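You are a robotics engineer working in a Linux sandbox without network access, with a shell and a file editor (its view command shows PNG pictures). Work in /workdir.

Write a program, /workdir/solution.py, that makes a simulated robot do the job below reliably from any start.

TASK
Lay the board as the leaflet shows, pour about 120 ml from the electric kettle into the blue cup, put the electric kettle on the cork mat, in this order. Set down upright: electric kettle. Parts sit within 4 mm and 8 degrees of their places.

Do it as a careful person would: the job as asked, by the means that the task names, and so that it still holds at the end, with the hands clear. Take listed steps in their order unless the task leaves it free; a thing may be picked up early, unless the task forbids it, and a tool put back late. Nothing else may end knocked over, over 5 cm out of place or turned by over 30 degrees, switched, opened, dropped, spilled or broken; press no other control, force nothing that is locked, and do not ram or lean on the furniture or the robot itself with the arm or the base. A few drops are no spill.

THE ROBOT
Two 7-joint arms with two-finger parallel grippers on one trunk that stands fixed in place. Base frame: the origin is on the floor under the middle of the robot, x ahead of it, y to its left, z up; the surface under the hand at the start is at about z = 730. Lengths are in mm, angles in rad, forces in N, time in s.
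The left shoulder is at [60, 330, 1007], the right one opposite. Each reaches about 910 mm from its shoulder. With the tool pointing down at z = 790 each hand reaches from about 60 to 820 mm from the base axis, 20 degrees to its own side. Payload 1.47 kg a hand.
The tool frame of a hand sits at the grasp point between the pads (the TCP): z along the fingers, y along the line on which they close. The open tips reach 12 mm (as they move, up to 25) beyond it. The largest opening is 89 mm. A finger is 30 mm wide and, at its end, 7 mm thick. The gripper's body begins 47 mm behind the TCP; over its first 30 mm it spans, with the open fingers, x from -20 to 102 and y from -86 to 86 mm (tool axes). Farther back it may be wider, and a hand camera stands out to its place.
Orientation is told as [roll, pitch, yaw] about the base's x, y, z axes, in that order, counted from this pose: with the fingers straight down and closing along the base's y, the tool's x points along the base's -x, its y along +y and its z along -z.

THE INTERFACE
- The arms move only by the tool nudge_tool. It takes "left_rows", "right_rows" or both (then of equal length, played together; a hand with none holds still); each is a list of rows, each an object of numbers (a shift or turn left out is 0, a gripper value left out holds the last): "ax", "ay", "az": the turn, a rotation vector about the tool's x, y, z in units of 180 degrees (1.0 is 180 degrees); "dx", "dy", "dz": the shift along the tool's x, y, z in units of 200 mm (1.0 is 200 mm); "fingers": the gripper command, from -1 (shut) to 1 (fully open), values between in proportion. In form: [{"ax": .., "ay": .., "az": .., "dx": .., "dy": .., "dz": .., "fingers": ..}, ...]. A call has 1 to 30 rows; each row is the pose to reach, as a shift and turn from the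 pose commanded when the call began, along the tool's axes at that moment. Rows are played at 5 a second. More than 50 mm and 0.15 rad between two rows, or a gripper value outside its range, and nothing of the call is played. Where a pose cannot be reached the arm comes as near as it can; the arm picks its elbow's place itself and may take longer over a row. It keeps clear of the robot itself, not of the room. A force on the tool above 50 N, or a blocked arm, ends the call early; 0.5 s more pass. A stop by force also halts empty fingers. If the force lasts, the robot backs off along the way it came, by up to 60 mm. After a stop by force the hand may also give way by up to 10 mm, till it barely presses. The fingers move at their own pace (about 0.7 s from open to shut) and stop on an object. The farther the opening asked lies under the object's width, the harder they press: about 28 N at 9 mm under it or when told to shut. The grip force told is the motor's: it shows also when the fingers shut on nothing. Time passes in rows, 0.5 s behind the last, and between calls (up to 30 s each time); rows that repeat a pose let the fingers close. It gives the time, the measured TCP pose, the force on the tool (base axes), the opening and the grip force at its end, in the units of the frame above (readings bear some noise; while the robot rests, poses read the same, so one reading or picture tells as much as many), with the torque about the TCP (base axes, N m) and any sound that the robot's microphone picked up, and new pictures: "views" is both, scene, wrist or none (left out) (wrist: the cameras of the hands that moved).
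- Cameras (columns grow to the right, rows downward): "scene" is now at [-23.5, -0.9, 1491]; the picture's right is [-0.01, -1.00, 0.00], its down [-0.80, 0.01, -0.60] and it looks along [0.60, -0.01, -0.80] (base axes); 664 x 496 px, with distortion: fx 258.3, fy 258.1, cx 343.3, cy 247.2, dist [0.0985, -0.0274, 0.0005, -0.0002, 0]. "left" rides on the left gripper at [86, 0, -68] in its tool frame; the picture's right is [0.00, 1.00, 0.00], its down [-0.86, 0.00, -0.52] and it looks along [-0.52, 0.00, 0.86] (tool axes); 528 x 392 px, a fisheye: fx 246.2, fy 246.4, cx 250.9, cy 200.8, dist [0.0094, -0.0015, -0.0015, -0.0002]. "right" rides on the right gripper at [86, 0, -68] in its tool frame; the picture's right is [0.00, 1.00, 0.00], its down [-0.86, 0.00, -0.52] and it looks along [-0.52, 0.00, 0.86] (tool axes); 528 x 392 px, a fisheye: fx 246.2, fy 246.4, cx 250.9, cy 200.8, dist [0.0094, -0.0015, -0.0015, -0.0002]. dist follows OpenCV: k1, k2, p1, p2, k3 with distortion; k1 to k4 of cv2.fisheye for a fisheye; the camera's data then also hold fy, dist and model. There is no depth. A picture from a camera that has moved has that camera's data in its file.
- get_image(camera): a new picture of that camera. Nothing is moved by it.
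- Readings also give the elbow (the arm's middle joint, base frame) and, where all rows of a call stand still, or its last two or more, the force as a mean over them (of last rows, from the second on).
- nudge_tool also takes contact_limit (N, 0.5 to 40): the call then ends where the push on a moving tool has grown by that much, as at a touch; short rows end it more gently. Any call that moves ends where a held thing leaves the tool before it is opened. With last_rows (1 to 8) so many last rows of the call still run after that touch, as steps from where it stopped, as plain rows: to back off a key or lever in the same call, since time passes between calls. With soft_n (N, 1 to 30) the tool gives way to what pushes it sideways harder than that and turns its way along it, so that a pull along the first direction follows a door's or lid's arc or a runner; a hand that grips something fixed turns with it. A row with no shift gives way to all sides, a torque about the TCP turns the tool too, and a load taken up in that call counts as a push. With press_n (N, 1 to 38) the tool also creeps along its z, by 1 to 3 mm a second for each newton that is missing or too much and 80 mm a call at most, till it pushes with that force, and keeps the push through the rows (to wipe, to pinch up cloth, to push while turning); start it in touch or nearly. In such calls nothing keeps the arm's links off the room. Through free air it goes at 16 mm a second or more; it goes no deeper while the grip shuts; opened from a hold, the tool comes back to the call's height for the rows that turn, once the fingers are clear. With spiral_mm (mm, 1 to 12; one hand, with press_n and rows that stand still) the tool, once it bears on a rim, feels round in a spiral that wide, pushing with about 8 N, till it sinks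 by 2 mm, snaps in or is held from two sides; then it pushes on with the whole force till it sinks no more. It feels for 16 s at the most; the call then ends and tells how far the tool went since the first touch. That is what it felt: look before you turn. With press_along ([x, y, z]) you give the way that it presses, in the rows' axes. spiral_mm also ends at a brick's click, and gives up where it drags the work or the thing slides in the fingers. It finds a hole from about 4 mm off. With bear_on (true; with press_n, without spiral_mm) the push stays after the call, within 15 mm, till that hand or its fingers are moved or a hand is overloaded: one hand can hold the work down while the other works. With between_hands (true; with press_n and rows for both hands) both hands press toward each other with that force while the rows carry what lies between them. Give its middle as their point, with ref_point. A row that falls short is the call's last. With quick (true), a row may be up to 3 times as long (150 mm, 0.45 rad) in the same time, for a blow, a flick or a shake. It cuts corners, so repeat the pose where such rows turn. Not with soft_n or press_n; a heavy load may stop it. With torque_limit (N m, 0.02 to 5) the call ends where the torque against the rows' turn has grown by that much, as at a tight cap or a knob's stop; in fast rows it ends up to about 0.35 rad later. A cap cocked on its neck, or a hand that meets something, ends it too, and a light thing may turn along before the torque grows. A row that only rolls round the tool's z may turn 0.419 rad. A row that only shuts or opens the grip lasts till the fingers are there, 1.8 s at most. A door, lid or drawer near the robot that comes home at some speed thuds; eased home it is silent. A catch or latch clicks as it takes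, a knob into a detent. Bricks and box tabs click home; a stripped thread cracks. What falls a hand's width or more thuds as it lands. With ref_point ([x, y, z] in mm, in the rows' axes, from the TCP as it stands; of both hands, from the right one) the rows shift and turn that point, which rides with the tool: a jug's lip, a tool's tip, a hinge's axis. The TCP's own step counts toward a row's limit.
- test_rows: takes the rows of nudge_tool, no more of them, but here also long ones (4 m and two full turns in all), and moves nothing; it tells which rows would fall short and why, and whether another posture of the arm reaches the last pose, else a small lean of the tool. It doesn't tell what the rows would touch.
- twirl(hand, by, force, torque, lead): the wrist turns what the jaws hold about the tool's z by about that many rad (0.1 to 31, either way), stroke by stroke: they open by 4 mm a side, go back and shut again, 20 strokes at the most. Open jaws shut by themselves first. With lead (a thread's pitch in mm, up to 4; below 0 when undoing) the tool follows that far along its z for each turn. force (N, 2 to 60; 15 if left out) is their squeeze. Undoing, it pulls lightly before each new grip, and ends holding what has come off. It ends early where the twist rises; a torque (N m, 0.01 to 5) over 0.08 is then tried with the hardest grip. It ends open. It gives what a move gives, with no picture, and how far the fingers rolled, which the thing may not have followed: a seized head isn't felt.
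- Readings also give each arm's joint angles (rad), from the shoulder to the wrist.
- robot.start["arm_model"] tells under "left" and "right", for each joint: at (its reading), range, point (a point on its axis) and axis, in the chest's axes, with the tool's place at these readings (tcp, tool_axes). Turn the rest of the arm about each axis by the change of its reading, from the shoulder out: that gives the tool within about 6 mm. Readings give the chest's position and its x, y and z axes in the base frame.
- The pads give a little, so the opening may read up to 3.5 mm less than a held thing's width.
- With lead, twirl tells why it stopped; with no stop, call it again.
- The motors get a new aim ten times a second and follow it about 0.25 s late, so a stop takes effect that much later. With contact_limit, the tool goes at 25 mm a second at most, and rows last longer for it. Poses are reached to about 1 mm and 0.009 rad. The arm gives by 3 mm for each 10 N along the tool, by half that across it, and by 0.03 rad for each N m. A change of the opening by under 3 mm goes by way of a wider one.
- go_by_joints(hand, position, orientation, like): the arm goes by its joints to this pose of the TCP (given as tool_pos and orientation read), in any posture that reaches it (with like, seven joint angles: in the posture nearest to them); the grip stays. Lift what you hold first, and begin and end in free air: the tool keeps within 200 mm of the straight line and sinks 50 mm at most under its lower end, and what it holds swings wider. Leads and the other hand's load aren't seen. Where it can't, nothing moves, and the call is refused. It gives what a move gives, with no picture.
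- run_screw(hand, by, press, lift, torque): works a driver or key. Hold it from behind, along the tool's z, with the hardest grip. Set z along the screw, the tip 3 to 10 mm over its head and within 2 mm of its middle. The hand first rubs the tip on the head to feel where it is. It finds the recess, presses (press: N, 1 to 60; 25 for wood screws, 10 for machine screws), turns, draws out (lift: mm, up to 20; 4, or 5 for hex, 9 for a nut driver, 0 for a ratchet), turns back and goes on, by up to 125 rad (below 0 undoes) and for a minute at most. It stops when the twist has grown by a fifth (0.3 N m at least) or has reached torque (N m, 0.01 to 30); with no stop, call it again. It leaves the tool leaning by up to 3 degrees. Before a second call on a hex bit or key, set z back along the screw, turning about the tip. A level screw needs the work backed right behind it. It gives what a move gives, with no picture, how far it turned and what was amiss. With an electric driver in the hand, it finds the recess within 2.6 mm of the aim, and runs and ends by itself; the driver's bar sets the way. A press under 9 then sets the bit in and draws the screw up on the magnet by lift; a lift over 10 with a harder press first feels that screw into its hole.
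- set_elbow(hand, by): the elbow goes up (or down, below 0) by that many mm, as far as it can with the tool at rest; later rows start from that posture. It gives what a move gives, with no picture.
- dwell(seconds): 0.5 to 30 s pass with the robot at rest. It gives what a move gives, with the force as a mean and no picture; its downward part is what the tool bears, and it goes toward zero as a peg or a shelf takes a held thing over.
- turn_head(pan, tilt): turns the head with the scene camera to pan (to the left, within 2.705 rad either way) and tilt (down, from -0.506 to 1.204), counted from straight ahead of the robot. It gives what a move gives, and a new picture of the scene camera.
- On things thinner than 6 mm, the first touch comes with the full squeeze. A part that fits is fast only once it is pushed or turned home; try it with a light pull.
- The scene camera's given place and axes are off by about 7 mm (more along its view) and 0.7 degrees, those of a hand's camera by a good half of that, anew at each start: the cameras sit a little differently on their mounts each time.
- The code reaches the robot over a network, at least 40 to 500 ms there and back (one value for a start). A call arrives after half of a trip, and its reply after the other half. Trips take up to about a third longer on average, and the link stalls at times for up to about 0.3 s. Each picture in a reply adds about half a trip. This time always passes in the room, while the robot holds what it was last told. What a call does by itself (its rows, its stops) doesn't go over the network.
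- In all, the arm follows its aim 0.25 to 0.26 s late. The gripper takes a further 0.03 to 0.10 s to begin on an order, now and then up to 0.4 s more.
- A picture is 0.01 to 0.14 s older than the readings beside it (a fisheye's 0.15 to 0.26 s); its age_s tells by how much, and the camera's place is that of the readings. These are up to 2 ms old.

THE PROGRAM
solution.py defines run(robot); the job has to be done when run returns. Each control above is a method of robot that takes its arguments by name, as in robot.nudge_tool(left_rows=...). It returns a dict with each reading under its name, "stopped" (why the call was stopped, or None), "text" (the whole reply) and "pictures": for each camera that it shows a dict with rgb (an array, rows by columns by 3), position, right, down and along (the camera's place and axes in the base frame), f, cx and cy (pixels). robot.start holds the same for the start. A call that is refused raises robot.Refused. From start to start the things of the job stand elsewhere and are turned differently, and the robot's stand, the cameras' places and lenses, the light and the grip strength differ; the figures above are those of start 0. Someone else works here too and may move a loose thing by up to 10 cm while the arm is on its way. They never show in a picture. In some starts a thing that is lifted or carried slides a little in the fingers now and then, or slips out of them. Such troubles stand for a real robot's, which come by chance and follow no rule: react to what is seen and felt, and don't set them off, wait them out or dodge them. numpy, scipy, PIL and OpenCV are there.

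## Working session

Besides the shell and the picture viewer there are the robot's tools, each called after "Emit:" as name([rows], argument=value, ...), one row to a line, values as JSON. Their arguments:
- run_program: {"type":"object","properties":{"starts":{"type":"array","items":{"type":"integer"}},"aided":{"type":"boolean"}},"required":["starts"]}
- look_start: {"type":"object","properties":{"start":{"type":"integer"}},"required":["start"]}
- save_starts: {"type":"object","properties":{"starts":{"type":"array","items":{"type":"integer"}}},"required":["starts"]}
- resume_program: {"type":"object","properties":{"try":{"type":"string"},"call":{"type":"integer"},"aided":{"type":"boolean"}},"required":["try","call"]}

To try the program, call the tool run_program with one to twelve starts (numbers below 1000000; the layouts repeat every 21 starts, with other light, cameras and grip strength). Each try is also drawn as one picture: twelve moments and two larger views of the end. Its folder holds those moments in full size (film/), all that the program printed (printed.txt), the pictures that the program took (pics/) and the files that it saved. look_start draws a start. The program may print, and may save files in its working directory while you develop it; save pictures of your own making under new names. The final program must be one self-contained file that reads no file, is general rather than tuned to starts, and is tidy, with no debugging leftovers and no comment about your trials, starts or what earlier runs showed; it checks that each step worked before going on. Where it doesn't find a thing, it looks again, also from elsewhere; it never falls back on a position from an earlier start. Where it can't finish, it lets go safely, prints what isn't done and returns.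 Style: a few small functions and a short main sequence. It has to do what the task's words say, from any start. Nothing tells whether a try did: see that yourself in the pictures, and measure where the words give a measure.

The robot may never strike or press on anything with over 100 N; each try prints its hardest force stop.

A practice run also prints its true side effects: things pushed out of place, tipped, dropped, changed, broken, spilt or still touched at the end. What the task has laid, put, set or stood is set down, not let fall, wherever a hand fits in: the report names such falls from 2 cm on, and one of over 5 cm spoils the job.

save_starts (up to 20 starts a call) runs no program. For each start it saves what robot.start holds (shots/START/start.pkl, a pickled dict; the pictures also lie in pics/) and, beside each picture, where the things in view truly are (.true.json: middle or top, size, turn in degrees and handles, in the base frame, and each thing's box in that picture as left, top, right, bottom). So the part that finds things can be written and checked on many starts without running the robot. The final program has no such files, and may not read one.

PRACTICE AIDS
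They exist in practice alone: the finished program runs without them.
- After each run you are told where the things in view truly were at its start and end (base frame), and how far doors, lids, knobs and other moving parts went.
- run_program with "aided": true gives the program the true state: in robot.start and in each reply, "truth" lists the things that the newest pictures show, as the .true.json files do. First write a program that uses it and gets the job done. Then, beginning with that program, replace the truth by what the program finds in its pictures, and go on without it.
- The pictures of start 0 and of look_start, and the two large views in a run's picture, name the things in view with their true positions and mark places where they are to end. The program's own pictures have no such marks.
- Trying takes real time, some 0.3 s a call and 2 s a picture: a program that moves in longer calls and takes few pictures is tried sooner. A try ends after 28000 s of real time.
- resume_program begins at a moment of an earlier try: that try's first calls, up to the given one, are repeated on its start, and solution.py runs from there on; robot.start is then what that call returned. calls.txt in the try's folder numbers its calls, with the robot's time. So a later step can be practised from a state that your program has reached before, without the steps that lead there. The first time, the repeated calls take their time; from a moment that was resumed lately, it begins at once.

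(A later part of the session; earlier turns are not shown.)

```bash
cd /workdir && cat src/10_geometry.py src/20_shapes.py src/30_vision.py
```

```text
"""Lay the serving board, pour 120 ml into the blue cup, stand the kettle on the cork mat.

Things are found by fitting their shapes to edges in the pictures. The left hand lays the
board and then watches while the right hand pours. Lengths are in mm, poses are 4 x 4 matrices.
"""
from dataclasses import dataclass, replace
from itertools import product

import cv2
import numpy as np
from numpy.linalg import inv, norm
from scipy.spatial.transform import Rotation

X, Y, Z = np.eye(3)
TABLE = 730.0
RANDOM = np.random.default_rng(0)


class Trouble(Exception):
    """A step could not be done."""


# ---------------------------------------------------------------- geometry

def pose(at=(0, 0, 0), turn=(0, 0, 0)):
    """A pose, or a stack of poses, from a position and a rotation vector."""
    at, turn = np.broadcast_arrays(np.asarray(at, float), np.asarray(turn, float))
    result = np.zeros(at.shape[:-1] + (4, 4))
    result[..., :3, :3] = Rotation.from_rotvec(turn.copy()).as_matrix()
    result[..., :3, 3], result[..., 3, 3] = at, 1
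    return result


def spin(axis, degrees):
    return pose(turn=np.multiply.outer(np.radians(degrees), axis))


def about(point, turn):
    return pose(point) @ turn @ pose(-point)


def lifted(frame, height):
    return pose(Z * height) @ frame


def place(frame):
    return frame[..., :3, 3]


def turn_of(frame):
    return Rotation.from_matrix(frame[..., :3, :3]).as_rotvec()


def apply(frame, points):
    points = np.asarray(points, float)
    shift = place(frame) if points.ndim == 1 else place(frame)[..., None, :]
    return points @ frame[..., :3, :3].swapaxes(-1, -2) + shift


def unit(vector):
    return vector / np.maximum(norm(vector, axis=-1, keepdims=True), 1e-9)


def bearing(vector):
    return np.degrees(np.arctan2(vector[1], vector[0]))


def tilt_of(axis):
    return np.degrees(np.arccos(np.clip(axis[2], -1, 1)))


def wrapped(degrees, middle=0):
    return (degrees - middle + 180) % 360 + middle - 180


def apart(a, b):
    """How far two poses differ, in mm and in degrees."""
    return norm(place(a) - place(b)), np.degrees(norm(turn_of(inv(a) @ b)))


def near(a, b, mm, degrees):
    return bool(np.all(np.less(apart(a, b), (mm, degrees))))


def between(start, end, step=40, turn=0.12):
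    """Evenly spaced poses that lead from start to end."""
    shift, twist = place(inv(start) @ end), turn_of(inv(start) @ end)
    count = int(max(norm(shift) / step, norm(twist) / turn)) + 1
    return [start @ pose(shift * i / count, twist * i / count) for i in range(1, count + 1)]


def ramp(value, zero, one):
    return np.clip((value - zero) / (one - zero), 0, 1)


DOWN = spin(Y, 180)
HAND_CAMERA = pose([86, 0, -68]) @ spin(Y, -31.2)


# ---------------------------------------------------------------- the things and their shapes

def ring(radius, z, count=40):
    return apply(spin(Z, np.arange(count) * 360 / count), [radius, 0, z])


def lathe(*profile):
    return np.vstack([ring(radius, z) for radius, z in profile])


def box(xs, ys, zs):
    return np.array(list(product(xs, ys, zs)), float)


def slab(half_x, half_y, corner, heights):
    points = apply(spin(Z, 9), np.vstack([ring(corner, z, 20) for z in heights]))
    return points + np.sign(points) * [half_x - corner, half_y - corner, 0]


def tube(*nodes):
    """Convex pieces of a bar in the x-z plane; a node is x, z, half thickness, half width."""
    ball = np.vstack([ring(np.cos(a), np.sin(a), 12) for a in np.radians([-80, -40, 0, 40, 80])])
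    balls = [ball[:, [0, 2, 1]] * [thick, wide, thick] + [x, 0, z] for x, z, thick, wide in nodes]
    return [np.vstack(pair) for pair in zip(balls, balls[1:])]


LEVEL, FREE = (1, 1, 0, 0, 0, 1), (1, 1, 1, 1, 1, 1)


@dataclass(eq=False)
class Thing:
    name: str
    pieces: dict             # colour -> convex point sets, the main piece first
    freedom: tuple = LEVEL   # how freely it shifts along and turns about its own axes
    heights: tuple = (0,)    # the surfaces it may stand on, above the table
    tilts: tuple = (0,)      # how it may lean, in degrees
    alike: tuple = ()        # turns that look much the same, in degrees
    enough: float = 0.5      # the share of its outline that must be seen
    unseen: tuple = ()       # pieces that take up room but have no colour of their own

    def __post_init__(self):
        self.colour, self.main = next(iter(self.pieces.items()))
        self.middle = self.main[0].mean(axis=0)
        self.solids = [*self.main, *self.unseen]
        self.points = np.vstack(self.solids)


BOARD = Thing("serving board", {
    "brown": [slab(100.3, 85.2, 15.5, (2, 11)), box((-56.7, -13), (51.3, 72.5), (12, 40))],
    "hole": [box((-47, -23), (58, 66), (40,))]}, alike=(90, 180, 270))
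TRAY = Thing("crockery board", {"grey": [slab(120, 95, 2, (0, 8))]}, alike=(90,), enough=0.4)
MAT = Thing("cork mat", {"cork": [lathe((90, 1), (90, 7))]})
STICK = Thing("drink stick", {"orange": [np.vstack([
    box((-11, 11), (-3.5, 3.5), (28, 76)), box((-11, 11), (-0.6, 0.6), (0, 105))])]},
    FREE, heights=(0, 8, 12), tilts=(0, 0, 75, 90), alike=(45, 90, 135))
SPOON = Thing("teaspoon", {"steel": [
    lathe((1, 10.3), (0.7, 4), (0.25, 0.5)) * [24.4, 14.3, 1] + [50, 0, 0],
    *tube((-73, 1.5, 1.2, 4.5), (-50, 1.2, 1.2, 4.7), (-10, 9, 1.2, 3), (27, 14.3, 1.2, 2.1))]},
    (1, 1, 1, 0.5, 0.2, 1), heights=(0, 8, 12, 20), alike=(180,))
CUP_BODY = [(25, 8), (33, 19), (36.3, 35), (38.4, 56), (40, 71.3)]
CUP_HANDLE = [(38, 0, 61), (52, 0, 60), (62, 0, 54), (65.6, 0, 43), (61, 0, 32), (50, 0, 26), (33, 0, 24.5)]
CUP = Thing("blue cup", {"blue": [
    lathe(*CUP_BODY), lathe((26.5, 0), (26.5, 9)), *tube(*[(x, z, 3.6, 4.1) for x, _, z in CUP_HANDLE])]},
    FREE, heights=(0, 8, 12), tilts=(0, 0, 15, 40, 85), alike=tuple(range(20, 360, 20)))
KETTLE_BODY = [(86, 14), (84, 30), (82, 45), (79, 62), (75, 80), (71, 97), (67, 115), (59, 150), (51, 188)]
SPOUT = np.array([-80, 0, 187])
KETTLE = Thing("kettle", {"black": [
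    lathe((49, 195), (31, 201)),
    *tube((58, 187, 18, 26), (96, 187, 17.5, 20), (131, 175.5, 12.5, 19.5), (143, 158.5, 13, 18.5),
          (146, 111, 13.5, 17.5), (140.5, 74, 14, 17), (127.5, 49, 14, 17), (111, 36, 16.5, 17),
          (91, 34, 16, 17)),
    lathe((84, 0), (87, 5), (87.5, 14)),
    np.array([SPOUT + 2 * Y, SPOUT - 2 * Y, (-51, 24, 189), (-51, -24, 189)])]},
    alike=(-30, -15, 15, 30),
    unseen=(lathe((20, 0), (55, 0), *KETTLE_BODY), np.linspace(SPOUT, (-67, 0, 115), 8)))

# What the leaflet shows, in its order: each part's place in the frame of the serving board.
LEAFLET = {STICK: pose([-35, 62, 12]),
           SPOON: pose([70, 0, 12]) @ spin(Z, 90),
           CUP: pose([-35, -25, 12])}

# How much a pixel looks like a colour, from its redness, yellowness and lightness
# (logarithms, counted from those of the table).
COLOURS = {
    "brown": lambda red, yellow, light: ramp(red, 0.02, 0.16) * ramp(light, -0.35, -0.7),
    "hole": lambda red, yellow, light: ramp(light - surroundings(light, 31), -0.1, -0.7),
    "grey": lambda red, yellow, light: ramp(red, -0.1, -0.17) * ramp(red, -0.45, -0.3),
    "cork": lambda red, yellow, light: ramp(red, 0.03, 0.15) * (1 + ramp(light, -1.1, -0.6)) / 2,
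    "orange": lambda red, yellow, light: np.maximum(
        ramp(red, 0.1, 0.3) * ramp(red + yellow, 0.35, 0.8),
        ramp(red, 0.1, 0.22) * ramp(surroundings(red, 61), 0.21, 0.09)),
    "blue": lambda red, yellow, light: ramp(red + yellow, 0, -1.1),
    "black": lambda red, yellow, light: ramp(light, -0.45, -1.7),
    "steel": lambda red, yellow, light: np.maximum(
        ramp(yellow, -0.08, -0.22) * ramp(red, -0.19, -0.13) * ramp(red, 0.12, 0.02),
        ramp(abs(light - surroundings(light, 21)), 0.1, 0.4) * ramp(yellow, 0, -0.12)),
}


def surroundings(tone, size):
    return cv2.medianBlur(np.uint8(ramp(tone, -4, 1) * 255), size) / np.float32(51) - 4


# ---------------------------------------------------------------- seeing

class Picture:
    """A picture with its lens. mount is the correction shared by all pictures of its camera."""

    def __init__(self, data, mount, gap=None):
        self.lens, self.mount, self.maps = data, mount, {}
        self.stated = pose(data["position"])
        self.stated[:3, :3] = np.transpose([data["right"], data["down"], data["along"]])
        self.rgb = cv2.GaussianBlur(np.float32(data["rgb"]), (0, 0), 0.7)
        self.clear = np.ones(self.rgb.shape[:2], np.float32)
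        if gap is not None:
            self.hide_hand(gap)
        red, green, blue = np.log(self.rgb + 4).transpose(2, 0, 1)
        self.tones = np.dstack([red - green, green - blue, green])
        self.tones -= self.table_tone()

    @property
    def camera(self):
        return self.stated @ self.mount

    def hide_hand(self, gap):
        """Leave out of account the rim of the lens and the hand that carries it."""
        rows, columns = np.indices(self.clear.shape)
        self.clear[np.hypot(columns - self.lens["cx"], rows - self.lens["cy"]) > 255] = 0
        self.clear[rows > self.lens["cy"] + 150] = 0
        finger = np.vstack([box((-16, 16), (gap / 2 - 1, gap / 2 + 10), (26 - gap ** 2 / 700,)),
                            box((-16, 18), (gap / 2 - 1, gap / 2 + 42), (-45,))])
        self.hide(self.stated @ spin(Z, -90) @ inv(HAND_CAMERA), [finger, finger * [1, -1, 1]])

    def hide(self, frame, solids):
        """Leave out of account what lies behind these solids."""
        for solid in solids:
            cv2.fillConvexPoly(self.clear, cv2.convexHull(np.int32(self.pixels(apply(frame, solid)))), 0)
        self.maps = {}

    def table_tone(self):
        pixels = self.pixels(box(range(240, 800, 12), range(-620, 440, 12), (TABLE,)))
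        tones = sample(self.tones, pixels)[sample(self.clear, pixels) > 0.9]
        wood = tones[(tones[:, 1] > 0.15) & (tones[:, 0] < 0.7 * tones[:, 1])]
        if len(wood) < 10:
            return np.float32([0.08, 0.33, 4.85])
        return np.median(wood[wood[:, 2] > np.median(wood[:, 2]) - 0.1], axis=0)

    def pixels(self, points, camera=None):
        x, y, z = np.moveaxis(apply(inv(self.camera if camera is None else camera), points), -1, 0)
        k, reach = self.lens["dist"], np.hypot(x, y) + 1e-9
        if self.lens["model"] == "fisheye":
            angle, terms = np.arctan2(reach, z), [k[3], k[2], k[1], k[0], 1]
        else:
            angle, terms = np.minimum(reach / np.maximum(z, 1), 2), [k[4], k[1], k[0], 1]
        scale = angle * np.polyval(terms, angle ** 2) / reach
        return np.stack([x * scale * self.lens["f"] + self.lens["cx"],
                         y * scale * self.lens["fy"] + self.lens["cy"]], axis=-1)

    def map(self, colour, blur=0):
        if (colour, blur) not in self.maps:
            self.maps[colour, blur] = (
                cv2.GaussianBlur(self.map(colour), (0, 0), blur) if blur else
                np.float32(COLOURS[colour](*self.tones.transpose(2, 0, 1))) * self.clear)
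        return self.maps[colour, blur]

    def shows(self, colour, points, blur=0):
        return sample(self.map(colour, blur), self.pixels(points))


def sample(image, pixels):
    grid = np.float32(pixels).reshape(len(pixels), -1, 2)
    return cv2.remap(image, grid, None, cv2.INTER_LINEAR).reshape(pixels.shape[:-1] + image.shape[2:])


def outline(pieces, eye):
    """Points on the outline of convex pieces as seen from eye, and its direction at each."""
    ahead = unit(np.vstack(pieces).mean(axis=0) - eye)
    across = unit(np.cross(ahead, [0.6, 0.79, 0.1]))

    def flat(points):
        seen = (points - eye) @ np.transpose([across, np.cross(ahead, across), ahead])
        return np.float32(1000 * seen[:, :2] / np.maximum(seen[:, 2:], 1))

    hulls = [piece[cv2.convexHull(flat(piece), returnPoints=False)[:, 0]] for piece in pieces]
    points, directions = [], []
    for hull in hulls:
        sides = np.roll(hull, -1, axis=0) - hull
        starts = np.r_[0, np.cumsum(norm(sides, axis=1))]
        marks = np.arange(1, starts[-1], np.clip(starts[-1] / 100, 2, 6))
        side = np.searchsorted(starts, marks) - 1
        along = unit(sides[side])
        spots = hull[side] + along * (marks - starts[side])[:, None]
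        free = np.ones(len(spots), bool)
        for other in (flat(other) for other in hulls if other is not hull):
            inward = unit(np.roll(other, -1, axis=0) - other) @ [[0, 1], [-1, 0]]
            free &= ((flat(spots)[:, None] - other) * inward).sum(axis=2).min(axis=1) < 0.2
        points.append(spots[free])
        directions.append(along[free])
    return np.vstack(points), np.vstack(directions)


def in_sight(thing, points, eyes, step=10):
    """Which points of a thing are seen from the eyes: the kettle's mirror-like body hides some."""
    seen, (radii, heights) = np.ones(eyes.shape[:-1] + (len(points),), bool), np.transpose(KETTLE_BODY)
    if thing is KETTLE:
        rays = unit(eyes[..., None, :] - points)
        for distance in range(step, 240, step):
            x, y, z = np.moveaxis(points + distance * rays, -1, 0)
            seen &= x ** 2 + y ** 2 >= np.interp(z, heights, radii, 0, 0) ** 2
    return seen


def edges(thing, frame, picture, span):
    """For each outline point in view: the best edge within span pixels, its normal, its weight."""
    found, eye = [], apply(inv(frame), place(picture.camera))
    for colour, pieces in thing.pieces.items():
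        points, along = outline(pieces, eye)
        pixels = picture.pixels(apply(frame, points))
        normals = unit(picture.pixels(apply(frame, points + along / 2)) - pixels) @ [[0, -1], [1, 0]]
        steps = np.arange(-span - 2, span + 2.01, 0.125)
        lines = pixels[:, None] + normals[:, None] * steps[:, None]
        rgb, inside = sample(picture.rgb, lines), sample(picture.map(colour), lines)
        change = ramp(inside[:, :-32] - inside[:, 32:], 0.05, 0.4)
        strength = change * norm(rgb[:, 24:-8] - rgb[:, 8:-24], axis=2)
        best = (strength * (1 - 0.3 * (steps[16:-16] / max(span, 5)) ** 2)).argmax(axis=1)
        targets = pixels + normals * steps[best + 16, None]
        weights = ramp(strength.max(axis=1), 2, 12) * (abs(steps[best + 16]) < span)
        visible = (sample(picture.clear, lines).min(axis=1) > 0.9) & in_sight(thing, points, eye)
        found.append([item[visible] for item in (points, targets, normals, weights)])
    return [np.concatenate(items) for items in zip(*found)]


def misses(frame, picture, found, camera=None):
    points, targets, normals, _ = found
    return ((picture.pixels(apply(frame, points), camera) - targets) * normals).sum(axis=1)


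def agreement(thing, frame, pictures):
    """The share of the thing's outline that lies on matching edges of the pictures."""
    shares = []
    for picture in pictures:
        found = edges(thing, frame, picture, 3)
        matches = found[3] * ramp(abs(misses(frame, picture, found)), 2.5, 1)
        shares.append(matches.sum() / max(len(matches), 30))
    return np.mean(shares)


def refine(thing, frame, pictures, spans=(8, 5, 3, 2), freedom=None, pivot=np.eye(4), calibrate=False):
    """Fit a pose, moved about pivot, to the pictures; with calibrate, also their camera's mount."""
    def moved(change):
        return frame @ pivot @ pose(change[:3], change[3:6]) @ inv(pivot)

    def errors(change):
        return np.concatenate([
            misses(moved(change), picture, seen, picture.camera @ pose(change[6:9], change[9:]))
            for picture, seen in zip(pictures, found)])

    loose = np.multiply(thing.freedom if freedom is None else freedom, [4, 4, 4, 0.1, 0.1, 0.1])
    loose = np.r_[loose, np.multiply([2, 2, 2, 0.005, 0.005, 0.005], calibrate)]
    ways = np.diag(loose)[loose > 0]
    for span in spans:
        found = [edges(thing, frame, picture, span) for picture in pictures]
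        error, amounts = errors(np.zeros(12)), np.zeros(len(ways))
        slopes = np.transpose([(errors(way / 100) - error) * 100 for way in ways])
        for scale in np.geomspace(span, span / 4, 6):
            weights = np.concatenate([seen[3] for seen in found])
            weighted = slopes.T * weights / (1 + ((error + slopes @ amounts) / scale) ** 2)
            amounts = -np.linalg.solve(weighted @ slopes + np.eye(len(ways)), weighted @ error)
        change = amounts @ ways
        frame = moved(change)
        pictures[0].mount[:] = pictures[0].mount @ pose(change[6:9], change[9:])
    return frame, agreement(thing, frame, pictures)


def settle(thing, frame, pictures, spans=(8, 5, 3, 2)):
    """Refine a pose, preferring one that stands level on a surface if that fits as well."""
    fits = [refine(thing, frame, pictures, spans)]
    frame = fits[0][0]
    up = max([*frame[:3, :3].T, *-frame[:3, :3].T], key=lambda axis: axis[2])
    if thing.freedom != LEVEL and up[2] > 0.94:
        level = about(apply(frame, thing.middle * Z), spin(unit(np.cross(up, Z)), tilt_of(up))) @ frame
        for height in thing.heights:
            start = lifted(level, TABLE + height - apply(level, thing.points)[:, 2].min())
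            fits.append(refine(thing, start, pictures, (4, 3, 2), LEVEL, inv(start) @ pose(place(start))))
    return max(fits, key=lambda fit: fit[1] - 0.05 * (fit is fits[0]))


def resting(thing, frames):
    """The poses, raised or lowered to a height at which the thing can rest."""
    lowest = place(frames)[:, 2] - TABLE
    if any(thing.tilts):
        lowest = apply(frames, np.vstack(thing.main[:2]))[..., 2].min(axis=1) - TABLE
    frames[:, 2, 3] += np.clip(lowest, min(thing.heights), max(thing.heights)) - lowest
    return frames


def guesses(thing, pictures, spot, radius):
    """Random ways for the thing to rest near spot, its main piece where its colour shows."""
    turns = (spin(Z, RANDOM.uniform(0, 360, 1000)) @ spin(X, RANDOM.choice(thing.tilts, 1000))
             @ spin(Z, RANDOM.uniform(0, 360, 1000) * (thing is CUP)))
    frames = np.tile(resting(thing, turns), (30, 1, 1))
    frames[:, :2, 3] += spot[:2] + RANDOM.uniform(-radius, radius, (len(frames), 2))
    frames[:, 2, 3] += RANDOM.choice(thing.heights, len(frames))
    middles = apply(frames, thing.middle)
    odds = np.prod([0.01 + picture.shows(thing.colour, middles, 4) ** 3 for picture in pictures], axis=0)
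    odds = np.float64(odds) * (abs(middles[:, 0] - 520) < 360) * (abs(middles[:, 1] + 50) < 620) + 1e-12
    return frames[RANDOM.choice(len(frames), 2000, replace=False, p=odds / odds.sum())]


def skin(thing, count=120):
    """Pairs of points just inside and outside the thing, where its outlines run."""
    pairs = []
    for eye in 2000 * unit(RANDOM.normal([0, 0, 1], 1, (30, 3))):
        points, along = outline(thing.main, eye)
        outward = unit(np.cross(along, points - eye))
        pairs.extend(zip(points - 2 * outward, points + 8 * outward))
    return RANDOM.choice(pairs, count, replace=False).swapaxes(0, 1)


def search(thing, pictures, spot, radius):
    """The pose near spot that explains the pictures best, and how well it does."""
    inside, outside = skin(thing)
    middle = pose(thing.middle)

    def score(frames, blur):
        inner, outer, total = apply(frames, inside), apply(frames, outside), 0
        for picture in pictures:
            seen = in_sight(thing, inside, apply(inv(frames), place(picture.camera)), 40)
            contrast = picture.shows(thing.colour, inner, blur) - 0.8 * picture.shows(thing.colour, outer, blur)
            total += np.average(contrast, axis=1, weights=seen + 1e-6)
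        return total

    def merit(fit):
        return fit[1] - ramp(apply(fit[0], thing.points)[:, 2].min(), TABLE - 5, TABLE - 100)

    frames = guesses(thing, pictures, spot, radius)
    frames = frames[np.argsort(-score(frames, 4))[:40]]
    for size in np.geomspace(1.5, 0.1, 26):
        steps = RANDOM.normal(0, size, (400, 6)) * [8, 8, 8, 0.2, 0.2, 0.5] * thing.freedom
        steps[:40] = 0
        steps[np.tile(frames[:, 2, 2] > 0.99999, 10), 3:5] = 0
        tried = np.tile(frames, (10, 1, 1)) @ middle @ pose(steps[:, :3], steps[:, 3:]) @ inv(middle)
        scores = score(resting(thing, tried), 3 if size > 0.5 else 1).reshape(10, 40)
        frames = tried.reshape(10, 40, 4, 4)[scores.argmax(axis=0), np.arange(40)]
    distinct = []
    for frame in frames[np.argsort(-scores.max(axis=0))]:
        if not any(near(frame, other, 15, 20) for other in distinct):
            distinct.append(frame)
    fits = [refine(thing, frame, pictures) for frame in distinct[:5]]
    frame = max(fits, key=merit)[0]
    fits += [refine(thing, frame @ spin(Z, turn), pictures) for turn in thing.alike]
    return settle(thing, max(fits, key=merit)[0], pictures, (3, 2))
```

```bash
cd /workdir && cat src/40_arms.py src/50_table.py
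```

```text
# ---------------------------------------------------------------- the arms

OPEN = 89.0


def hand_points(gap):
    """Points on the fingers, the gripper's body, the camera and the wrist, in the tool frame."""
    tip = 25 - gap ** 2 / 700
    reach = [(0, tip), (8, tip), (16, -2), (25, -18), (34, -33), (42, -47)]
    finger = np.vstack([box((-15, 0, 15), (gap / 2 + out,), (z,)) for out, z in reach])
    return np.vstack([finger, finger * [1, -1, 1], box((-20, 0, 20), range(-60, 61, 20), (-47, -66)),
                      box((42, 62, 82, 102), (-16, 0, 16), (-47, -66, -85)),
                      *[ring(48, z, 16) for z in range(-85, -300, -20)]])


def view(spot, distance, yaw, lean):
    """The tool pose from which the hand's camera sees spot, looking along yaw, lean off vertical."""
    camera = pose(spot) @ spin(Z, yaw) @ spin(Y, -lean) @ DOWN @ pose(-Z * distance)
    return camera @ spin(Y, -12) @ inv(HAND_CAMERA)


def sweep(start, end, long_way=False, count=9):
    """Poses from start to end that turn about the vertical the short or the long way round."""
    twist = Rotation.from_matrix((end @ inv(start))[:3, :3]).as_quat()
    yaw = wrapped(2 * bearing(twist[[3, 2]]))
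    yaw -= long_way * np.copysign(360, yaw)
    share = np.linspace(0, 1, count)
    rest = turn_of(inv(start) @ spin(Z, -yaw) @ end)
    path = spin(Z, share * yaw) @ start @ pose(turn=np.outer(share, rest))
    path[:, :3, 3] = place(start) + np.outer(share, place(end) - place(start))
    return path


@dataclass
class Grasp:
    thing: Thing
    hold: np.ndarray    # the tool in the frame of the thing
    width: float        # of the thing between the pads
    gap: float          # the opening with which the fingers come and go
    dislike: float = 0
    play: float = 4.5   # how far the opening may differ from the width while the thing is held


class Linkage:
    """The joints of one arm: tells which paths it can follow, and in what posture."""

    def __init__(self, model, chest):
        self.rest = np.array(model["at"])
        self.low, self.high = np.transpose(model["range"])
        self.points, self.axes = np.add(model["point"], chest), unit(np.array(model["axis"]))
        self.tool = pose(np.add(model["tcp"], chest), turn_of(np.transpose(model["tool_axes"])))

    def forward(self, joints):
        frames, points, axes = pose(np.zeros((len(joints), 3))), [], []
        for point, axis, angles in zip(self.points, self.axes, (joints - self.rest).T):
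            points.append(apply(frames, point))
            axes.append(frames[:, :3, :3] @ axis)
            frames = frames @ pose(point, np.outer(angles, axis)) @ pose(-point)
        return frames @ self.tool, np.stack(points, axis=1), np.stack(axes, axis=1)

    def solve(self, goals, joints, rounds):
        """Joint angles that bring the tool near the goals, and how awkward they are."""
        for ease in np.linspace(0.2, 0, rounds):
            tools, points, axes = self.forward(joints)
            error = np.hstack([(place(goals) - place(tools)) / 300, turn_of(goals @ inv(tools))])
            slopes = np.dstack([np.cross(axes, place(tools)[:, None] - points) / 300, axes])
            damped = slopes.swapaxes(1, 2) @ slopes + 1e-3 * np.eye(6)
            step = ease * (ramp(joints - self.low, 0.5, 0) - ramp(self.high - joints, 0.5, 0))[..., None]
            step = (step + slopes @ np.linalg.solve(damped, error[..., None] - slopes.swapaxes(1, 2) @ step))[..., 0]
            step /= np.maximum(1, 2 * abs(step).max(axis=1, keepdims=True))
            joints = joints + step
        cramped = np.maximum(0, 1 - np.minimum(joints - self.low, self.high - joints) / 0.5) ** 2
        span = norm(points[:, 4] - points[:, 0], axis=1)
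        stretched = ramp(span, 600, 650) ** 2 + 2 * ramp(span, 350, 150) ** 2
        sagging = ramp(points[:, 3, 2], 1150, 850) ** 2 + ramp(points[:, 4, 2], 900, 800) ** 2
        tucked_in = ramp(points[:, 3, 1] * np.sign(self.points[0, 1]), 220, 80) ** 2
        return joints, 1000 * norm(error, axis=1) + 8 * (2 * cramped.sum(axis=1) + stretched + 2 * sagging + tucked_in)

    def rate(self, paths, now, postures=14):
        """For each path: how awkward it is in the best posture, and that posture at its start."""
        spread = [0.8, 0.4, 0.8, 0.4, 1, 0.5, 2]
        seeds = [now, *RANDOM.normal([*self.rest[:6], 0], spread, (postures - 1, 7))]
        goals = np.repeat(np.swapaxes(paths, 0, 1), postures, axis=1)
        first, costs = self.solve(goals[0], np.tile(seeds, (len(paths), 1)), 25)
        joints = first
        for goal in goals[1:]:
            joints, cost = self.solve(goal, joints, 7)
            costs = np.maximum(costs, cost)
        costs = costs + (first - now) ** 2 @ [0.1, 0.1, 0.1, 0.1, 0.1, 0.1, 0.005]
        best = costs.reshape(-1, postures).argmin(axis=1) + postures * np.arange(len(paths))
        return costs[best], first[best]


class Arm:
    FREE_AIR = {"left": 950, "right": 1030}

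    def __init__(self, robot, side):
        self.robot, self.side, self.reply = robot, side, robot.start
        self.linkage = Linkage(robot.start["arm_model"][side], robot.start["chest position"])
        self.mount, self.grasp = np.eye(4), None
        self.aside = pose([330, 480 if side == "left" else -480, 1150]) @ DOWN

    def read(self, name):
        return np.array(self.reply[f"{self.side}_{name}"], float)

    @property
    def tool(self):
        turn = Rotation.from_euler("xyz", self.read("orientation")).as_rotvec()
        return pose(self.read("tool_pos"), turn) @ DOWN

    @property
    def gap(self):
        return float(self.read("finger_gap"))

    @property
    def holding(self):
        return self.grasp is not None and abs(self.gap - self.grasp.width) < self.grasp.play

    @property
    def load(self):
        """The pose of the thing in the hand."""
        return self.tool @ inv(self.grasp.hold)

    def look(self):
        data = self.robot.get_image(camera=self.side)["pictures"][self.side]
        return Picture(data, self.mount, self.gap)

    def unloaded(self, picture):
        """The picture without the thing in this hand."""
        picture.hide(self.load, self.grasp.thing.solids)
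        return picture

    def rows(self, path, gap=None):
        """As many of a path's poses as go into one call, as its rows."""
        rows = []
        for step in inv(self.tool) @ path[:30]:
            values = np.r_[place(step) / 200, turn_of(step) / np.pi].tolist()
            rows.append(dict(zip(("dx", "dy", "dz", "ax", "ay", "az"), values)))
            if gap is not None:
                rows[-1]["fingers"] = min(2 * gap / OPEN - 1, 1)
            if norm(values[3:]) > 0.8:
                break
        return rows

    def reaches(self, path):
        return "every row is in reach" in self.robot.test_rows(**{f"{self.side}_rows": self.rows(path)})["text"]

    def follow(self, path, gap=None, **options):
        """Play the poses of a path. False if the arm was stopped or fell short."""
        path = list(path)
        while path:
            path[:1] = between(self.tool, path[0], 48, 0.145)
            rows = self.rows(path, gap)
            self.reply = self.robot.nudge_tool(**{f"{self.side}_rows": rows}, **options)
            short = "out of reach" in self.reply["text"] and not near(self.tool, path[len(rows) - 1], 5, 1.5)
            if self.reply["stopped"] or short:
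                return False
            path = path[len(rows):]
        return True

    def move(self, goal, step=35, turn=0.12, **options):
        return self.follow(between(self.tool, goal, step, turn), **options)

    def move_exactly(self, goal, step=12):
        """Move, then take out what is left of the error. False if the goal was not reached."""
        for _ in range(3):
            if not near(self.tool, goal, 0.8, 0.6) and not self.move(goal, step, 0.06, contact_limit=6):
                return False
        return near(self.tool, goal, 2.5, 1.5)

    def sink_to(self, goal, height, step, force):
        """Go straight down to a height above that of the goal. False if something is touched on the way."""
        return self.move(lifted(self.tool, goal[2, 3] + height - self.tool[2, 3]), step, contact_limit=force)

    def grip(self, gap):
        self.follow([self.tool] * 4, gap)

    def let_go(self):
        self.grip(self.grasp.gap)
        self.grasp = None
        self.move(self.tool @ pose(-Z * 75), 10)

    def rate(self, paths, postures=14):
        return self.linkage.rate(np.array(paths), self.read("joint angles"), postures)

    def travel(self, goal, posture=None):
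        """Take the empty hand up into free air, over to the goal and down to it."""
        def above(frame):
            return lifted(frame, max(0, self.FREE_AIR[self.side] - frame[2, 3]))

        if not near(self.tool, above(self.tool), 5, 1):
            self.move(above(self.tool))
        if posture is None:
            posture = self.rate([[goal]])[1][0]
        orientation = Rotation.from_matrix((goal @ DOWN)[:3, :3]).as_euler("xyz")
        try:
            self.reply = self.robot.go_by_joints(hand=self.side, position=place(above(goal)).tolist(),
                                                 orientation=orientation.tolist(), like=posture.tolist())
        except self.robot.Refused:
            self.follow(self.smooth(self.way_round(above(goal)), 35, 0.12))
        if not near(self.tool, goal, 5, 2):
            self.move(goal)

    def way_round(self, goal):
        """The sweep to the goal that suits the wrist's range."""
        costs, _ = self.rate([sweep(self.tool, goal, long_way) for long_way in (False, True)], postures=1)
        return sweep(self.tool, goal, costs[1] + 1 < costs[0], count=41)

    def smooth(self, path, step, turn):
        """The path from here on, in rows of even length."""
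        path = [self.tool, *path]
        fine = [frame for a, b in zip(path, path[1:]) for frame in between(a, b, step / 6, turn / 6)]
        return fine[::-6][::-1]


# ---------------------------------------------------------------- what stands where

class Table:
    """What is known about the things on the table, and the means to look at them."""
    CELL, CORNER, SIZE = 5, np.array([0, -900]), (240, 360)

    def __init__(self, robot):
        self.robot, self.at, self.mount = robot, {}, np.eye(4)
        self.left, self.right = Arm(robot, "left"), Arm(robot, "right")
        self.others = np.zeros(self.SIZE, np.float32)

    def survey(self, *things):
        """Find the things roughly with the head's camera, the hands out of its way."""
        for arm in (self.left, self.right):
            if not (arm.holding or near(arm.tool, arm.aside, 30, 181)):
                arm.travel(arm.aside)
        pictures, best = [], {thing: thing.enough for thing in things}
        for pan, leftward, radius in [(0, -50, 620), (-0.25, -370, 320), (0.25, 270, 320), (0, -50, 320)]:
            doubtful = [thing for thing in things if best[thing] < 0.72]
            if doubtful:
                pictures.append(Picture(self.robot.turn_head(pan=pan, tilt=0.95)["pictures"]["scene"], self.mount))
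            for thing in doubtful:
                frame, quality = search(thing, pictures[-1:], np.array([520, leftward]), radius)
                if quality > best[thing]:
                    self.at[thing], best[thing] = frame, quality
        for thing in things:
            if best[thing] == thing.enough:
                raise Trouble(f"cannot find the {thing.name}")
        return pictures[0]

    def map_others(self, picture):
        """Take whatever else covers the far part of the table as an obstacle, the wider the taller."""
        spots = np.dstack([*np.indices(self.SIZE) * self.CELL, np.full(self.SIZE, TABLE)])
        spots[..., :2] += self.CORNER
        red, yellow, _ = picture.tones.transpose(2, 0, 1)
        known = np.zeros_like(picture.clear)
        for thing, frame in self.at.items():
            corners = np.int32(picture.pixels(apply(frame, thing.points)))
            cv2.fillConvexPoly(known, cv2.convexHull(corners), 1)
        free = np.maximum(cv2.dilate(known, np.ones((7, 7))), (yellow > -0.12) & (abs(red) < 0.08))
        free = np.uint8(sample(free, picture.pixels(spots)) > 0.5)
        free = cv2.morphologyEx(cv2.medianBlur(free, 5), cv2.MORPH_OPEN, np.ones((5, 5)))
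        _, labels = cv2.connectedComponents(free)
        top = labels == labels[tuple(self.cells(place(self.at[BOARD])))]
        ahead, leftward = spots[..., 0], spots[..., 1]
        covered = ~top & (ahead > 500) & (leftward > -650) & (leftward < leftward[top].max() - 30)
        depth = self.CELL * cv2.distanceTransform(np.uint8(covered), cv2.DIST_L2, 3)
        self.others = np.float32(covered * np.clip(1.4 * depth, 75, 280))
        far_edge = np.median((ahead * top).max(axis=0)[abs(leftward[0] + 300) < 400])
        self.others[ahead > far_edge] = 1000

    def cells(self, points):
        return np.clip(np.int32((points[..., :2] - self.CORNER) / self.CELL + 0.5), 0, np.subtract(self.SIZE, 1))

    def relief(self, without=(), margin=8):
        """The height of all that stands on the table, each thing widened by margin."""
        heights = self.others + np.float32(TABLE)
        for thing in self.at.keys() - set(without):
            for piece in (apply(self.at[thing], solid) for solid in thing.solids):
                corners = cv2.convexHull(self.cells(piece)[:, ::-1].copy())
                heights = np.maximum(heights, cv2.fillConvexPoly(heights * 0, corners, piece[:, 2].max()))
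        width = 2 * round(margin / self.CELL) + 1
        return cv2.dilate(heights, cv2.getStructuringElement(cv2.MORPH_ELLIPSE, (width, width)))

    def headroom(self, relief, frames, points):
        """For each frame: how far the lowest of the points that ride with it stays above the relief."""
        spots = apply(np.asarray(frames), points)
        cells = self.cells(spots)
        return (spots[..., 2] - relief[cells[..., 0], cells[..., 1]]).min(axis=-1)

    def circle(self, arm, spot, yaws, lean=35, distance=230):
        """Pictures of a spot from several sides."""
        relief, hand, poses = self.relief(margin=50), hand_points(OPEN), []
        for yaw in yaws:
            options = [view(spot, distance + extra, yaw, lean) for extra in range(0, 200, 15)]
            poses.append(options[np.argmax(np.minimum(self.headroom(relief, options, hand), 25))])
        arm.travel(poses[0], arm.rate([poses])[1][0])
        if arm.gap < OPEN - 5:
            arm.grip(OPEN)
        pictures = [arm.look()]
        for frame in poses[1:]:
            path = arm.way_round(frame)
            path[:, 2, 3] += np.maximum(0, 15 - self.headroom(relief, path, hand))
            arm.follow(arm.smooth(path, 35, 0.14))
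            pictures.append(arm.look())
        return pictures

    def look_closely(self, thing, spot):
        """Pictures of a spot and the thing's best fit to them. The kettle also calibrates the right camera."""
        if thing is not KETTLE:
            pictures = self.circle(self.left, spot, (45, 135, 225))
            return pictures, search(thing, pictures, spot, 170)
        self.right.mount[:] = np.eye(4)
        pictures = self.circle(self.right, spot, (-65, -30, 5), 50, 370)
        return pictures, refine(thing, search(thing, pictures, spot, 170)[0], pictures, calibrate=True)

    def find(self, thing, spots=()):
        """Look closely for a thing: where it was last seen, at the spots, then wherever it may be."""
        def places():
            if thing in self.at:
                yield apply(self.at[thing], thing.points.mean(axis=0))
            yield from spots
            if thing in (STICK, SPOON):
                self.survey(BOARD, TRAY)
                for share, ahead in product((0, 0.5, 1), (0, -110, 110)):
                    yield place(self.at[TRAY]) * (1 - share) + place(self.at[BOARD]) * share + [ahead, 0, 30]
            else:
                self.survey(thing)
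                yield apply(self.at[thing], thing.points.mean(axis=0))

        for spot in places():
            for _ in range(2):
                pictures, (frame, quality) = self.look_closely(thing, spot)
                aimed, spot = spot, apply(frame, thing.points.mean(axis=0))
                if norm((spot - aimed)[:2]) < 105 or quality < 0.7 * thing.enough:
                    break
            if quality > thing.enough:
                self.at[thing] = frame
                return pictures
        raise Trouble(f"cannot find the {thing.name}")

    def circle_board(self):
        return self.circle(self.left, place(self.at[BOARD]) + Z * 15, (10, 100, 190, 270), 18, 245)

    def calibrate(self):
        """Learn how the left camera sits on its mount from the board, seen from all round."""
        for _ in range(3):
            pictures = self.circle_board()
            self.at[BOARD], _ = search(BOARD, pictures[-1:], place(self.at[BOARD]), 150)
            pictures += self.circle(self.left, place(self.at[BOARD]), (225, 135, 45), 40, 200)
            frame, _ = search(BOARD, pictures[-1:], place(self.at[BOARD]), 150)
            self.at[BOARD], _ = refine(BOARD, frame, pictures, (12, 8, 5, 3, 2, 2), calibrate=True)
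            if min(agreement(BOARD, self.at[BOARD], [picture]) for picture in pictures) > 0.6:
                return
            self.left.mount[:], self.at[BOARD] = np.eye(4), frame
        raise Trouble("cannot make out the serving board")

    def track(self, thing, pictures):
        """Update the board, with the parts on it, or the mat. True if it is still about where it was."""
        before = self.at[thing]
        frame, quality = refine(thing, before, pictures)
        if quality < 0.4:
            frame, quality = max((frame, quality + 0.1), search(thing, pictures[-1:], place(before), 130),
                                 key=lambda fit: fit[1])
            if thing is BOARD and frame[:3, 0] @ before[:3, 0] < 0:
                frame, quality = refine(thing, frame @ spin(Z, 180), pictures[-1:])
        if quality < 0.35:
            self.survey(thing)
            frame = before if near(self.at[thing], before, 25, 181) else self.at[thing]
        if len(pictures) == 1 and near(frame, before, 6, 3):
            frame = before
        for part, seat in LEAFLET.items():
            if thing is BOARD and part in self.at and near(self.at[part], before @ seat, 30, 181):
                self.at[part] = frame @ inv(before) @ self.at[part]
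        self.at[thing] = frame
        return near(frame, before, 15, 181)
```

```bash
cd /workdir && cat src/60_lay.py src/70_kettle.py
```

```text
# ---------------------------------------------------------------- grasping and carrying

def seize(table, arm, grasp, posture, pictures):
    """Close the hand on a thing. False if it is no longer where it was seen, or not between the pads."""
    thing = grasp.thing
    arm.travel(table.at[thing] @ grasp.hold @ pose(-Z * 100), posture)
    for distance in (80, 55 if thing is KETTLE else 30):
        arm.move(table.at[thing] @ grasp.hold @ pose(-Z * distance), 15, gap=grasp.gap + 15, contact_limit=6)
        picture = arm.look()
        if refine(thing, table.at[thing], [picture], (8, 4, 2))[1] < 0.6 * thing.enough:
            arm.move(arm.tool @ pose(-Z * 40))
            return False
    table.at[thing], _ = settle(thing, table.at[thing], [*pictures, picture], (4, 2))
    goal, arm.grasp = table.at[thing] @ grasp.hold, grasp
    arm.move(goal @ pose(-Z * (distance - 5)), 3, gap=grasp.gap)
    if arm.move(goal @ pose(-Z * 3), 5, contact_limit=5) and arm.move_exactly(goal):
        arm.grip(0)
        if arm.holding:
            return True
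    arm.let_go()
    return False


def carry(table, arm, goal, step=20, turn=0.1):
    """Take the held thing to the goal pose, no higher above what is on the way than need be."""
    relief = table.relief(without=[arm.grasp.thing], margin=15)
    points = np.vstack([apply(inv(arm.grasp.hold), arm.grasp.thing.points), hand_points(arm.gap)])
    path = arm.way_round(goal @ arm.grasp.hold)
    lift = np.maximum(0, (30 if arm.grasp.thing is KETTLE else 10) - table.headroom(relief, path, points))
    path[:, 2, 3] += [lift[max(0, i - 3):i + 4].max() for i in range(len(path))]
    return arm.follow(arm.smooth(path, step, turn))


# ---------------------------------------------------------------- laying the board

def hold_at(point, yaw, lean=0, back=0):
    """The tool aimed at a point of a thing from the side yaw, lean off the thing's axis."""
    return pose(point) @ spin(Z, yaw) @ spin(Y, lean) @ DOWN @ pose(-Z * back)


GRASPS = [
    *[Grasp(STICK, hold_at(Z * 90, yaw), 7, 28) for yaw in (0, 180)],
    *[Grasp(STICK, hold_at(Z * 66, yaw, 78, 20), 7, 28, 5) for yaw in (0, 180)],
    *[Grasp(STICK, hold_at(Z * 62, yaw, 78, back), 22, 38, back - 20)
      for yaw in (90, 270) for back in (24.5, 25.5, 27)],
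    *[Grasp(SPOON, hold_at(X * along, yaw, 0, back), 6.5, 18, back - 28)
      for yaw in (0, 180) for along, back in [(5, 28), (5, 31), (12, 33.5)]],
    *[Grasp(CUP, hold_at(Z * height, yaw, lean, 6), 79, OPEN, abs(lean) / 10 + abs(np.sin(np.radians(yaw))))
      for yaw in [*range(-45, 46, 15), *range(135, 226, 15)]
      for lean, height in [(0, 60), (20, 56), (-20, 56), (40, 56), (55, 54), (67, 52), (77, 50)]],
]


def seat_of(table, part):
    return table.at[BOARD] @ LEAFLET[part]


def reads_upward(stick, pictures):
    """How well the word printed on the stick matches one that runs from its foot to its top."""
    word = cv2.putText(np.zeros((120, 560), np.float32), "ORANGE", (10, 100), cv2.FONT_HERSHEY_SIMPLEX, 4, 1, 22)
    left, top, width, height = cv2.boundingRect(np.uint8(word))
    word = cv2.resize(word[top:top + height, left:left + width], (122, 21), interpolation=cv2.INTER_AREA)
    word = cv2.GaussianBlur(word - word.mean(axis=1, keepdims=True), (0, 0), 1.5)
    face, matches = box(np.arange(-9, 9, 0.5), (-3,), np.arange(17, 88, 0.5)).reshape(36, -1, 3), []
    for picture in pictures:
        facing = stick @ spin(Z, 180 * (apply(inv(stick), place(picture.camera))[1] > 0))
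        seen = sample(picture.rgb[..., 2], picture.pixels(apply(facing, face)))
        matches.append(cv2.matchTemplate(seen, word, cv2.TM_CCOEFF_NORMED).max())
    return max(matches)


def ways_to_lay(part, frame, pictures):
    """From which pose to which seat the part can be taken, each with a dislike.

    The stick's faces are alike, and only the print tells its ends apart. A cup that lies on
    its side may first have to stand in its ring with the handle another way.
    """
    if part is STICK:
        sticks = [frame @ about(Z * 52.5, spin(axis, 180)) for axis in (X * 0, X, Y, Z)]
        return [(stick, LEAFLET[part], 2 * stick[1, 0] - 150 * reads_upward(stick, pictures)) for stick in sticks]
    turns = range(0, 360, 30) if part is CUP and tilt_of(frame[:3, 2]) > 30 else [0]
    return [(frame, LEAFLET[part] @ spin(Z, turn), 6 * (turn > 0)) for turn in turns]


def choose_grasp(table, part, pictures):
    """A grasp from above with room and reach both here and on the board, its posture and its seat."""
    relief, options, paths = table.relief(without=[part]), [], []
    grasps = [grasp for grasp in GRASPS if grasp.thing is part]
    for (frame, seat, dislike), grasp in product(ways_to_lay(part, table.at[part], pictures), grasps):
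        ends = np.array([frame, table.at[BOARD] @ seat]) @ grasp.hold
        ways_in = ends[:, None] @ pose(np.outer([0, 25, 50, 75], -Z))
        crowding = max(0, -table.headroom(relief, ways_in, hand_points(grasp.gap)).min())
        if tilt_of(-ends[0, :3, 2]) < 45 and crowding < 10:
            for long_way in (False, True):
                options.append((frame, seat, grasp, dislike + grasp.dislike + long_way / 2 + 20 * crowding ** 0.5))
                paths.append([ends[0], *sweep(*lifted(ends, 80), long_way), ends[1]])
    if not options:
        raise Trouble(f"there is no room to grasp the {part.name}")
    costs, postures = table.left.rate(paths)
    best = np.argmin(costs + [dislike for *_, dislike in options])
    table.at[part], seat, grasp, _ = options[best]
    log('  grasp', part.name, len(options), costs[best], options[best][3], grasp.hold[:3, 2])
    return grasp, postures[best], seat


def feel_into_slot(arm, goal):
    """Dab round the aim until the stick sinks below the slot's rim, 28 mm above its seat."""
    rim = 28
    for shift in [(0, 0, 0), *ring(1, 0, 6), *ring(2, 0, 10), *ring(3.2, 0, 14), *ring(4.5, 0, 20)]:
        aim = pose(shift) @ goal
        arm.move_exactly(lifted(aim, rim + 2.5), 3)
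        if arm.sink_to(goal, rim - 5, 1.5, 2.5):
            return arm.sink_to(goal, 8, 2, 6)
        rim = max(28, arm.tool[2, 3] - goal[2, 3])
    return False


def set_in_place(table, part, seat):
    """Carry the part to its place on the board, lower it till it touches and let go."""
    arm = table.left
    over, hover = (65, 45) if part is STICK else (45, 22)
    arm.move(lifted(arm.tool, 42), 7)
    for _ in range(4):
        if arm.holding and carry(table, arm, lifted(table.at[BOARD] @ seat, over)):
            arm.move(lifted(table.at[BOARD] @ seat @ arm.grasp.hold, hover), 5, contact_limit=4)
        if not arm.holding:
            break
        if table.track(BOARD, [arm.unloaded(arm.look())]):
            goal = table.at[BOARD] @ seat @ arm.grasp.hold
            if part is STICK:
                if not feel_into_slot(arm, goal):
                    continue
            else:
                arm.move_exactly(lifted(goal, 8), 3)
            arm.sink_to(goal, -3, 1, 2.5)
            break
    table.at[part] = arm.load
    arm.let_go()


# How far off a part may seem, in mm across the board and in degrees. The slot and the ring do the rest.
LEEWAY = {STICK: (6, 20), SPOON: (2.5, 6), CUP: (2.5, 5)}


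def first_misplaced(table, strict_with=None):
    """Look the board over: the first part of the leaflet that does not sit in its place, if any."""
    for _ in range(3):
        pictures = table.circle_board()
        if table.track(BOARD, pictures):
            break
    for part in LEAFLET:
        seat = seat_of(table, part)
        frame, quality = refine(part, seat, pictures)
        if part is CUP:
            quality *= np.mean([picture.shows("blue", apply(frame, CUP_HANDLE[2:5])) for picture in pictures])
        off = apply(frame, part.middle * Z) - apply(seat, part.middle * Z)
        errors = norm(off * [1, 1, 0.4]), apart(frame, seat)[1]
        log('  seated?', part.name, off, np.array(errors), 'q%.2f' % quality)
        if quality < 0.3 or any(np.divide(errors, LEEWAY[part]) > (1 if part is strict_with else (1.6, 2))):
            return part
        table.at[part] = frame
    return None


def lay(table, part):
    """Lay this part and those after it, again and again until all are seen to sit in their places."""
    for attempt in range(16):
        if part is None:
            return
        pictures = table.find(part, [place(table.at[TRAY]) + Z * 40])
        grasp, posture, seat = choose_grasp(table, part, pictures)
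        if seize(table, table.left, grasp, posture, pictures):
            set_in_place(table, part, seat)
            part = first_misplaced(table, strict_with=part if attempt < 10 else None)
    raise Trouble(f"the {part.name} does not sit in its place")


def lay_board(table):
    table.map_others(table.survey(BOARD, TRAY, CUP, MAT, KETTLE))
    table.calibrate()
    lay(table, STICK)


# ---------------------------------------------------------------- taking the kettle

SAG, SWAY = 11, (0.4, 0.1, 0.4, 0.3, 0.3, 0.5)
HANDLE_GRASPS = [Grasp(KETTLE, pose([146, 0, 108]) @ spin(Z, -90) @ spin(Y, 90 - pitch) @ DOWN, 30, 50, pitch / 10, 15)
                 for pitch in (10, 17)]
TOP_GRASPS = [Grasp(KETTLE, pose([115, 0, 192]) @ pose(turn=np.radians(lean)) @ spin(Z, flip) @ DOWN, 42, 68, norm(lean) / 15, 15)
              for lean in box((-28, -14, 0, 14, 28), (-45, -35, -20, 0, 20), (0,)) for flip in (0, 180)]
TOP_GRASPS = [grasp for grasp in TOP_GRASPS if apply(grasp.hold, box((-20, 102), (-16, 16), (-47,)))[:, 2].min() > 210]


def pouring(table, relief, heading, tilt):
    """The kettle with its spout over the cup and its handle toward heading, as low as there is room for."""
    tilts = np.arange(tilt, max(tilt, 88) + 1, 3)
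    spout = pose(place(table.at[CUP]) + Z * 97) @ spin(Z, heading) @ pose(X * 8)
    kettles = spout @ spin(Y, -tilts) @ pose(-SPOUT)
    lack = np.interp(tilts, (40, 72), (45, 12)) - table.headroom(relief, kettles, KETTLE.points)
    return lifted(kettles[0], max(0, *lack))


def pour_plans(table, hold, lead=(), postures=1):
    """Ways to pour, the best first: the handle's heading, the tool's path and the posture at its start."""
    relief, headings, paths, heights = table.relief([KETTLE], 15), np.arange(-100, 11, 10), [], []
    over_mat = pose(place(table.at[MAT]) + Z * 80) @ spin(Z, -45) @ hold
    for heading in headings:
        kettles = np.array([pouring(table, relief, heading, tilt) for tilt in (0, 45, 77, 88)])
        tools = kettles @ hold
        heights.append(apply(kettles[2], SPOUT)[2])
        paths.append([*lead, *sweep([table.right.tool, *lead][-1], tools[0], count=5),
                      *tools[[1, 2, 3, 1]], *sweep(tools[0], over_mat, count=4)])
    costs, starts = table.right.rate(paths, postures)
    log('  headings', costs, np.int32(heights) - 839)
    order = np.argsort(costs + np.divide(heights, 4) + abs(headings + 55) / 15)
    return [(headings[i], paths[i], starts[i]) for i in order]


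def handle_costs(table, kettles):
    """For poses of the kettle: how awkward each handle grasp is, and the tool's way in and up."""
    tools = [kettle @ grasp.hold for kettle, grasp in product(kettles, HANDLE_GRASPS)]
    leads = np.array([[tool @ pose(-Z * 100), tool, lifted(tool, 120)] for tool in tools])
    room = table.headroom(table.relief([KETTLE], 15), leads, hand_points(60)).min(axis=1)
    costs = table.right.rate(leads)[0] + 100 * (room < 0)
    return costs.reshape(len(kettles), -1) + [grasp.dislike for grasp in HANDLE_GRASPS], leads


def stroke(table, degrees):
    """The poses of the kettle while it is turned where it stands."""
    return table.at[KETTLE] @ about(-X * 30, spin(Z, np.linspace(0, degrees, 19)))


def turn_needed(table):
    """By how many degrees to turn the kettle so that the right hand gets at its handle from the robot's side."""
    kettle, relief = table.at[KETTLE], table.relief([KETTLE], 10)
    heading = bearing(kettle[:3, 0]) - bearing(place(kettle) - table.right.linkage.points[0])
    turns = np.array([turn for turn in range(-350, 351, 10) if -133 < wrapped(heading + turn) < -25])
    strokes = np.array([stroke(table, turn) for turn in turns])
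    crowding = ramp(table.headroom(relief, strokes, KETTLE.points), -1, -5).mean(axis=1)
    effort = 9 * (turns != 0) + abs(turns - 30) / 40 + abs(wrapped(heading + turns) + 88) / 10
    costs = handle_costs(table, strokes[:, -1])[0].min(axis=1)
    best = np.argmin(costs + effort + 60 * crowding)
    log('  needed', turns[best], round(wrapped(heading)), round(wrapped(heading + turns[best])), costs[[best]], crowding[[best]])
    return turns[best]


def turning(table, needed):
    """A grasp on top of the handle, its posture and the tool's path for as much of a turn as it can make."""
    options = list(product(TOP_GRASPS, needed * np.array([1, 0.7, 0.45, 0.25])))
    paths = np.array([stroke(table, degrees) @ grasp.hold for grasp, degrees in options])
    costs, postures = table.right.rate(np.hstack([paths[:, :1] @ pose(-Z * 60), paths[:, ::6]]), 8)
    costs += [grasp.dislike + abs(needed - degrees) / 10 for grasp, degrees in options]
    costs[table.headroom(table.relief([KETTLE], 10), paths[:, ::2], hand_points(70)).min(axis=1) < 0] += 100
    best = np.argmin(costs)
    log('  turning', needed, options[best][1], costs[[best]], options[best][0].hold[:3, 2])
    return options[best][0], postures[best], paths[best]


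def sagged(hold, degrees=SAG):
    """The hold once the kettle's weight has pried the fingers apart a little."""
    return about(place(hold), spin(Y, degrees)) @ hold


def check_hold(arm, picture):
    """See how the kettle now hangs in the fingers. False if it cannot be made out there."""
    fits = []
    for slide, sag in product((0, 35), (0, 8, -8, 20, 35)):
        hold = lifted(sagged(arm.grasp.hold, sag), slide)
        frame, quality = refine(KETTLE, arm.tool @ inv(hold), [picture], (16, 10, 6, 3), SWAY, hold)
        fits.append((frame, quality - 0.08 * bool(fits)))
        if quality > 0.62:
            break
    frame, quality = max(fits, key=lambda fit: fit[1])
    log('  hold kettle q %.2f' % quality, _err(KETTLE, frame), len(fits))
    if quality > 0.4:
        arm.grasp = replace(arm.grasp, hold=inv(frame) @ arm.tool)
    return quality > 0.4


def take_kettle(table):
    """Lift the kettle by its handle, after turning it where it stands if need be."""
    arm = table.right
    for _ in range(8):
        pictures = table.find(KETTLE)
        needed = turn_needed(table)
        if needed:
            grasp, posture, path = turning(table, needed)
            if seize(table, arm, grasp, posture, pictures):
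                arm.follow(arm.smooth(path, 6, 0.06), contact_limit=20)
                table.at[KETTLE] = arm.load
                arm.let_go()
            continue
        costs, leads = handle_costs(table, [table.at[KETTLE]])
        grasp, lead = HANDLE_GRASPS[costs.argmin()], leads[costs.argmin()]
        if seize(table, arm, grasp, pour_plans(table, grasp.hold, lead, 14)[0][2], pictures):
            arm.move(lifted(arm.tool, 80), 5)
            arm.grasp = replace(grasp, hold=sagged(grasp.hold))
            return
    raise Trouble("cannot get hold of the kettle")
```

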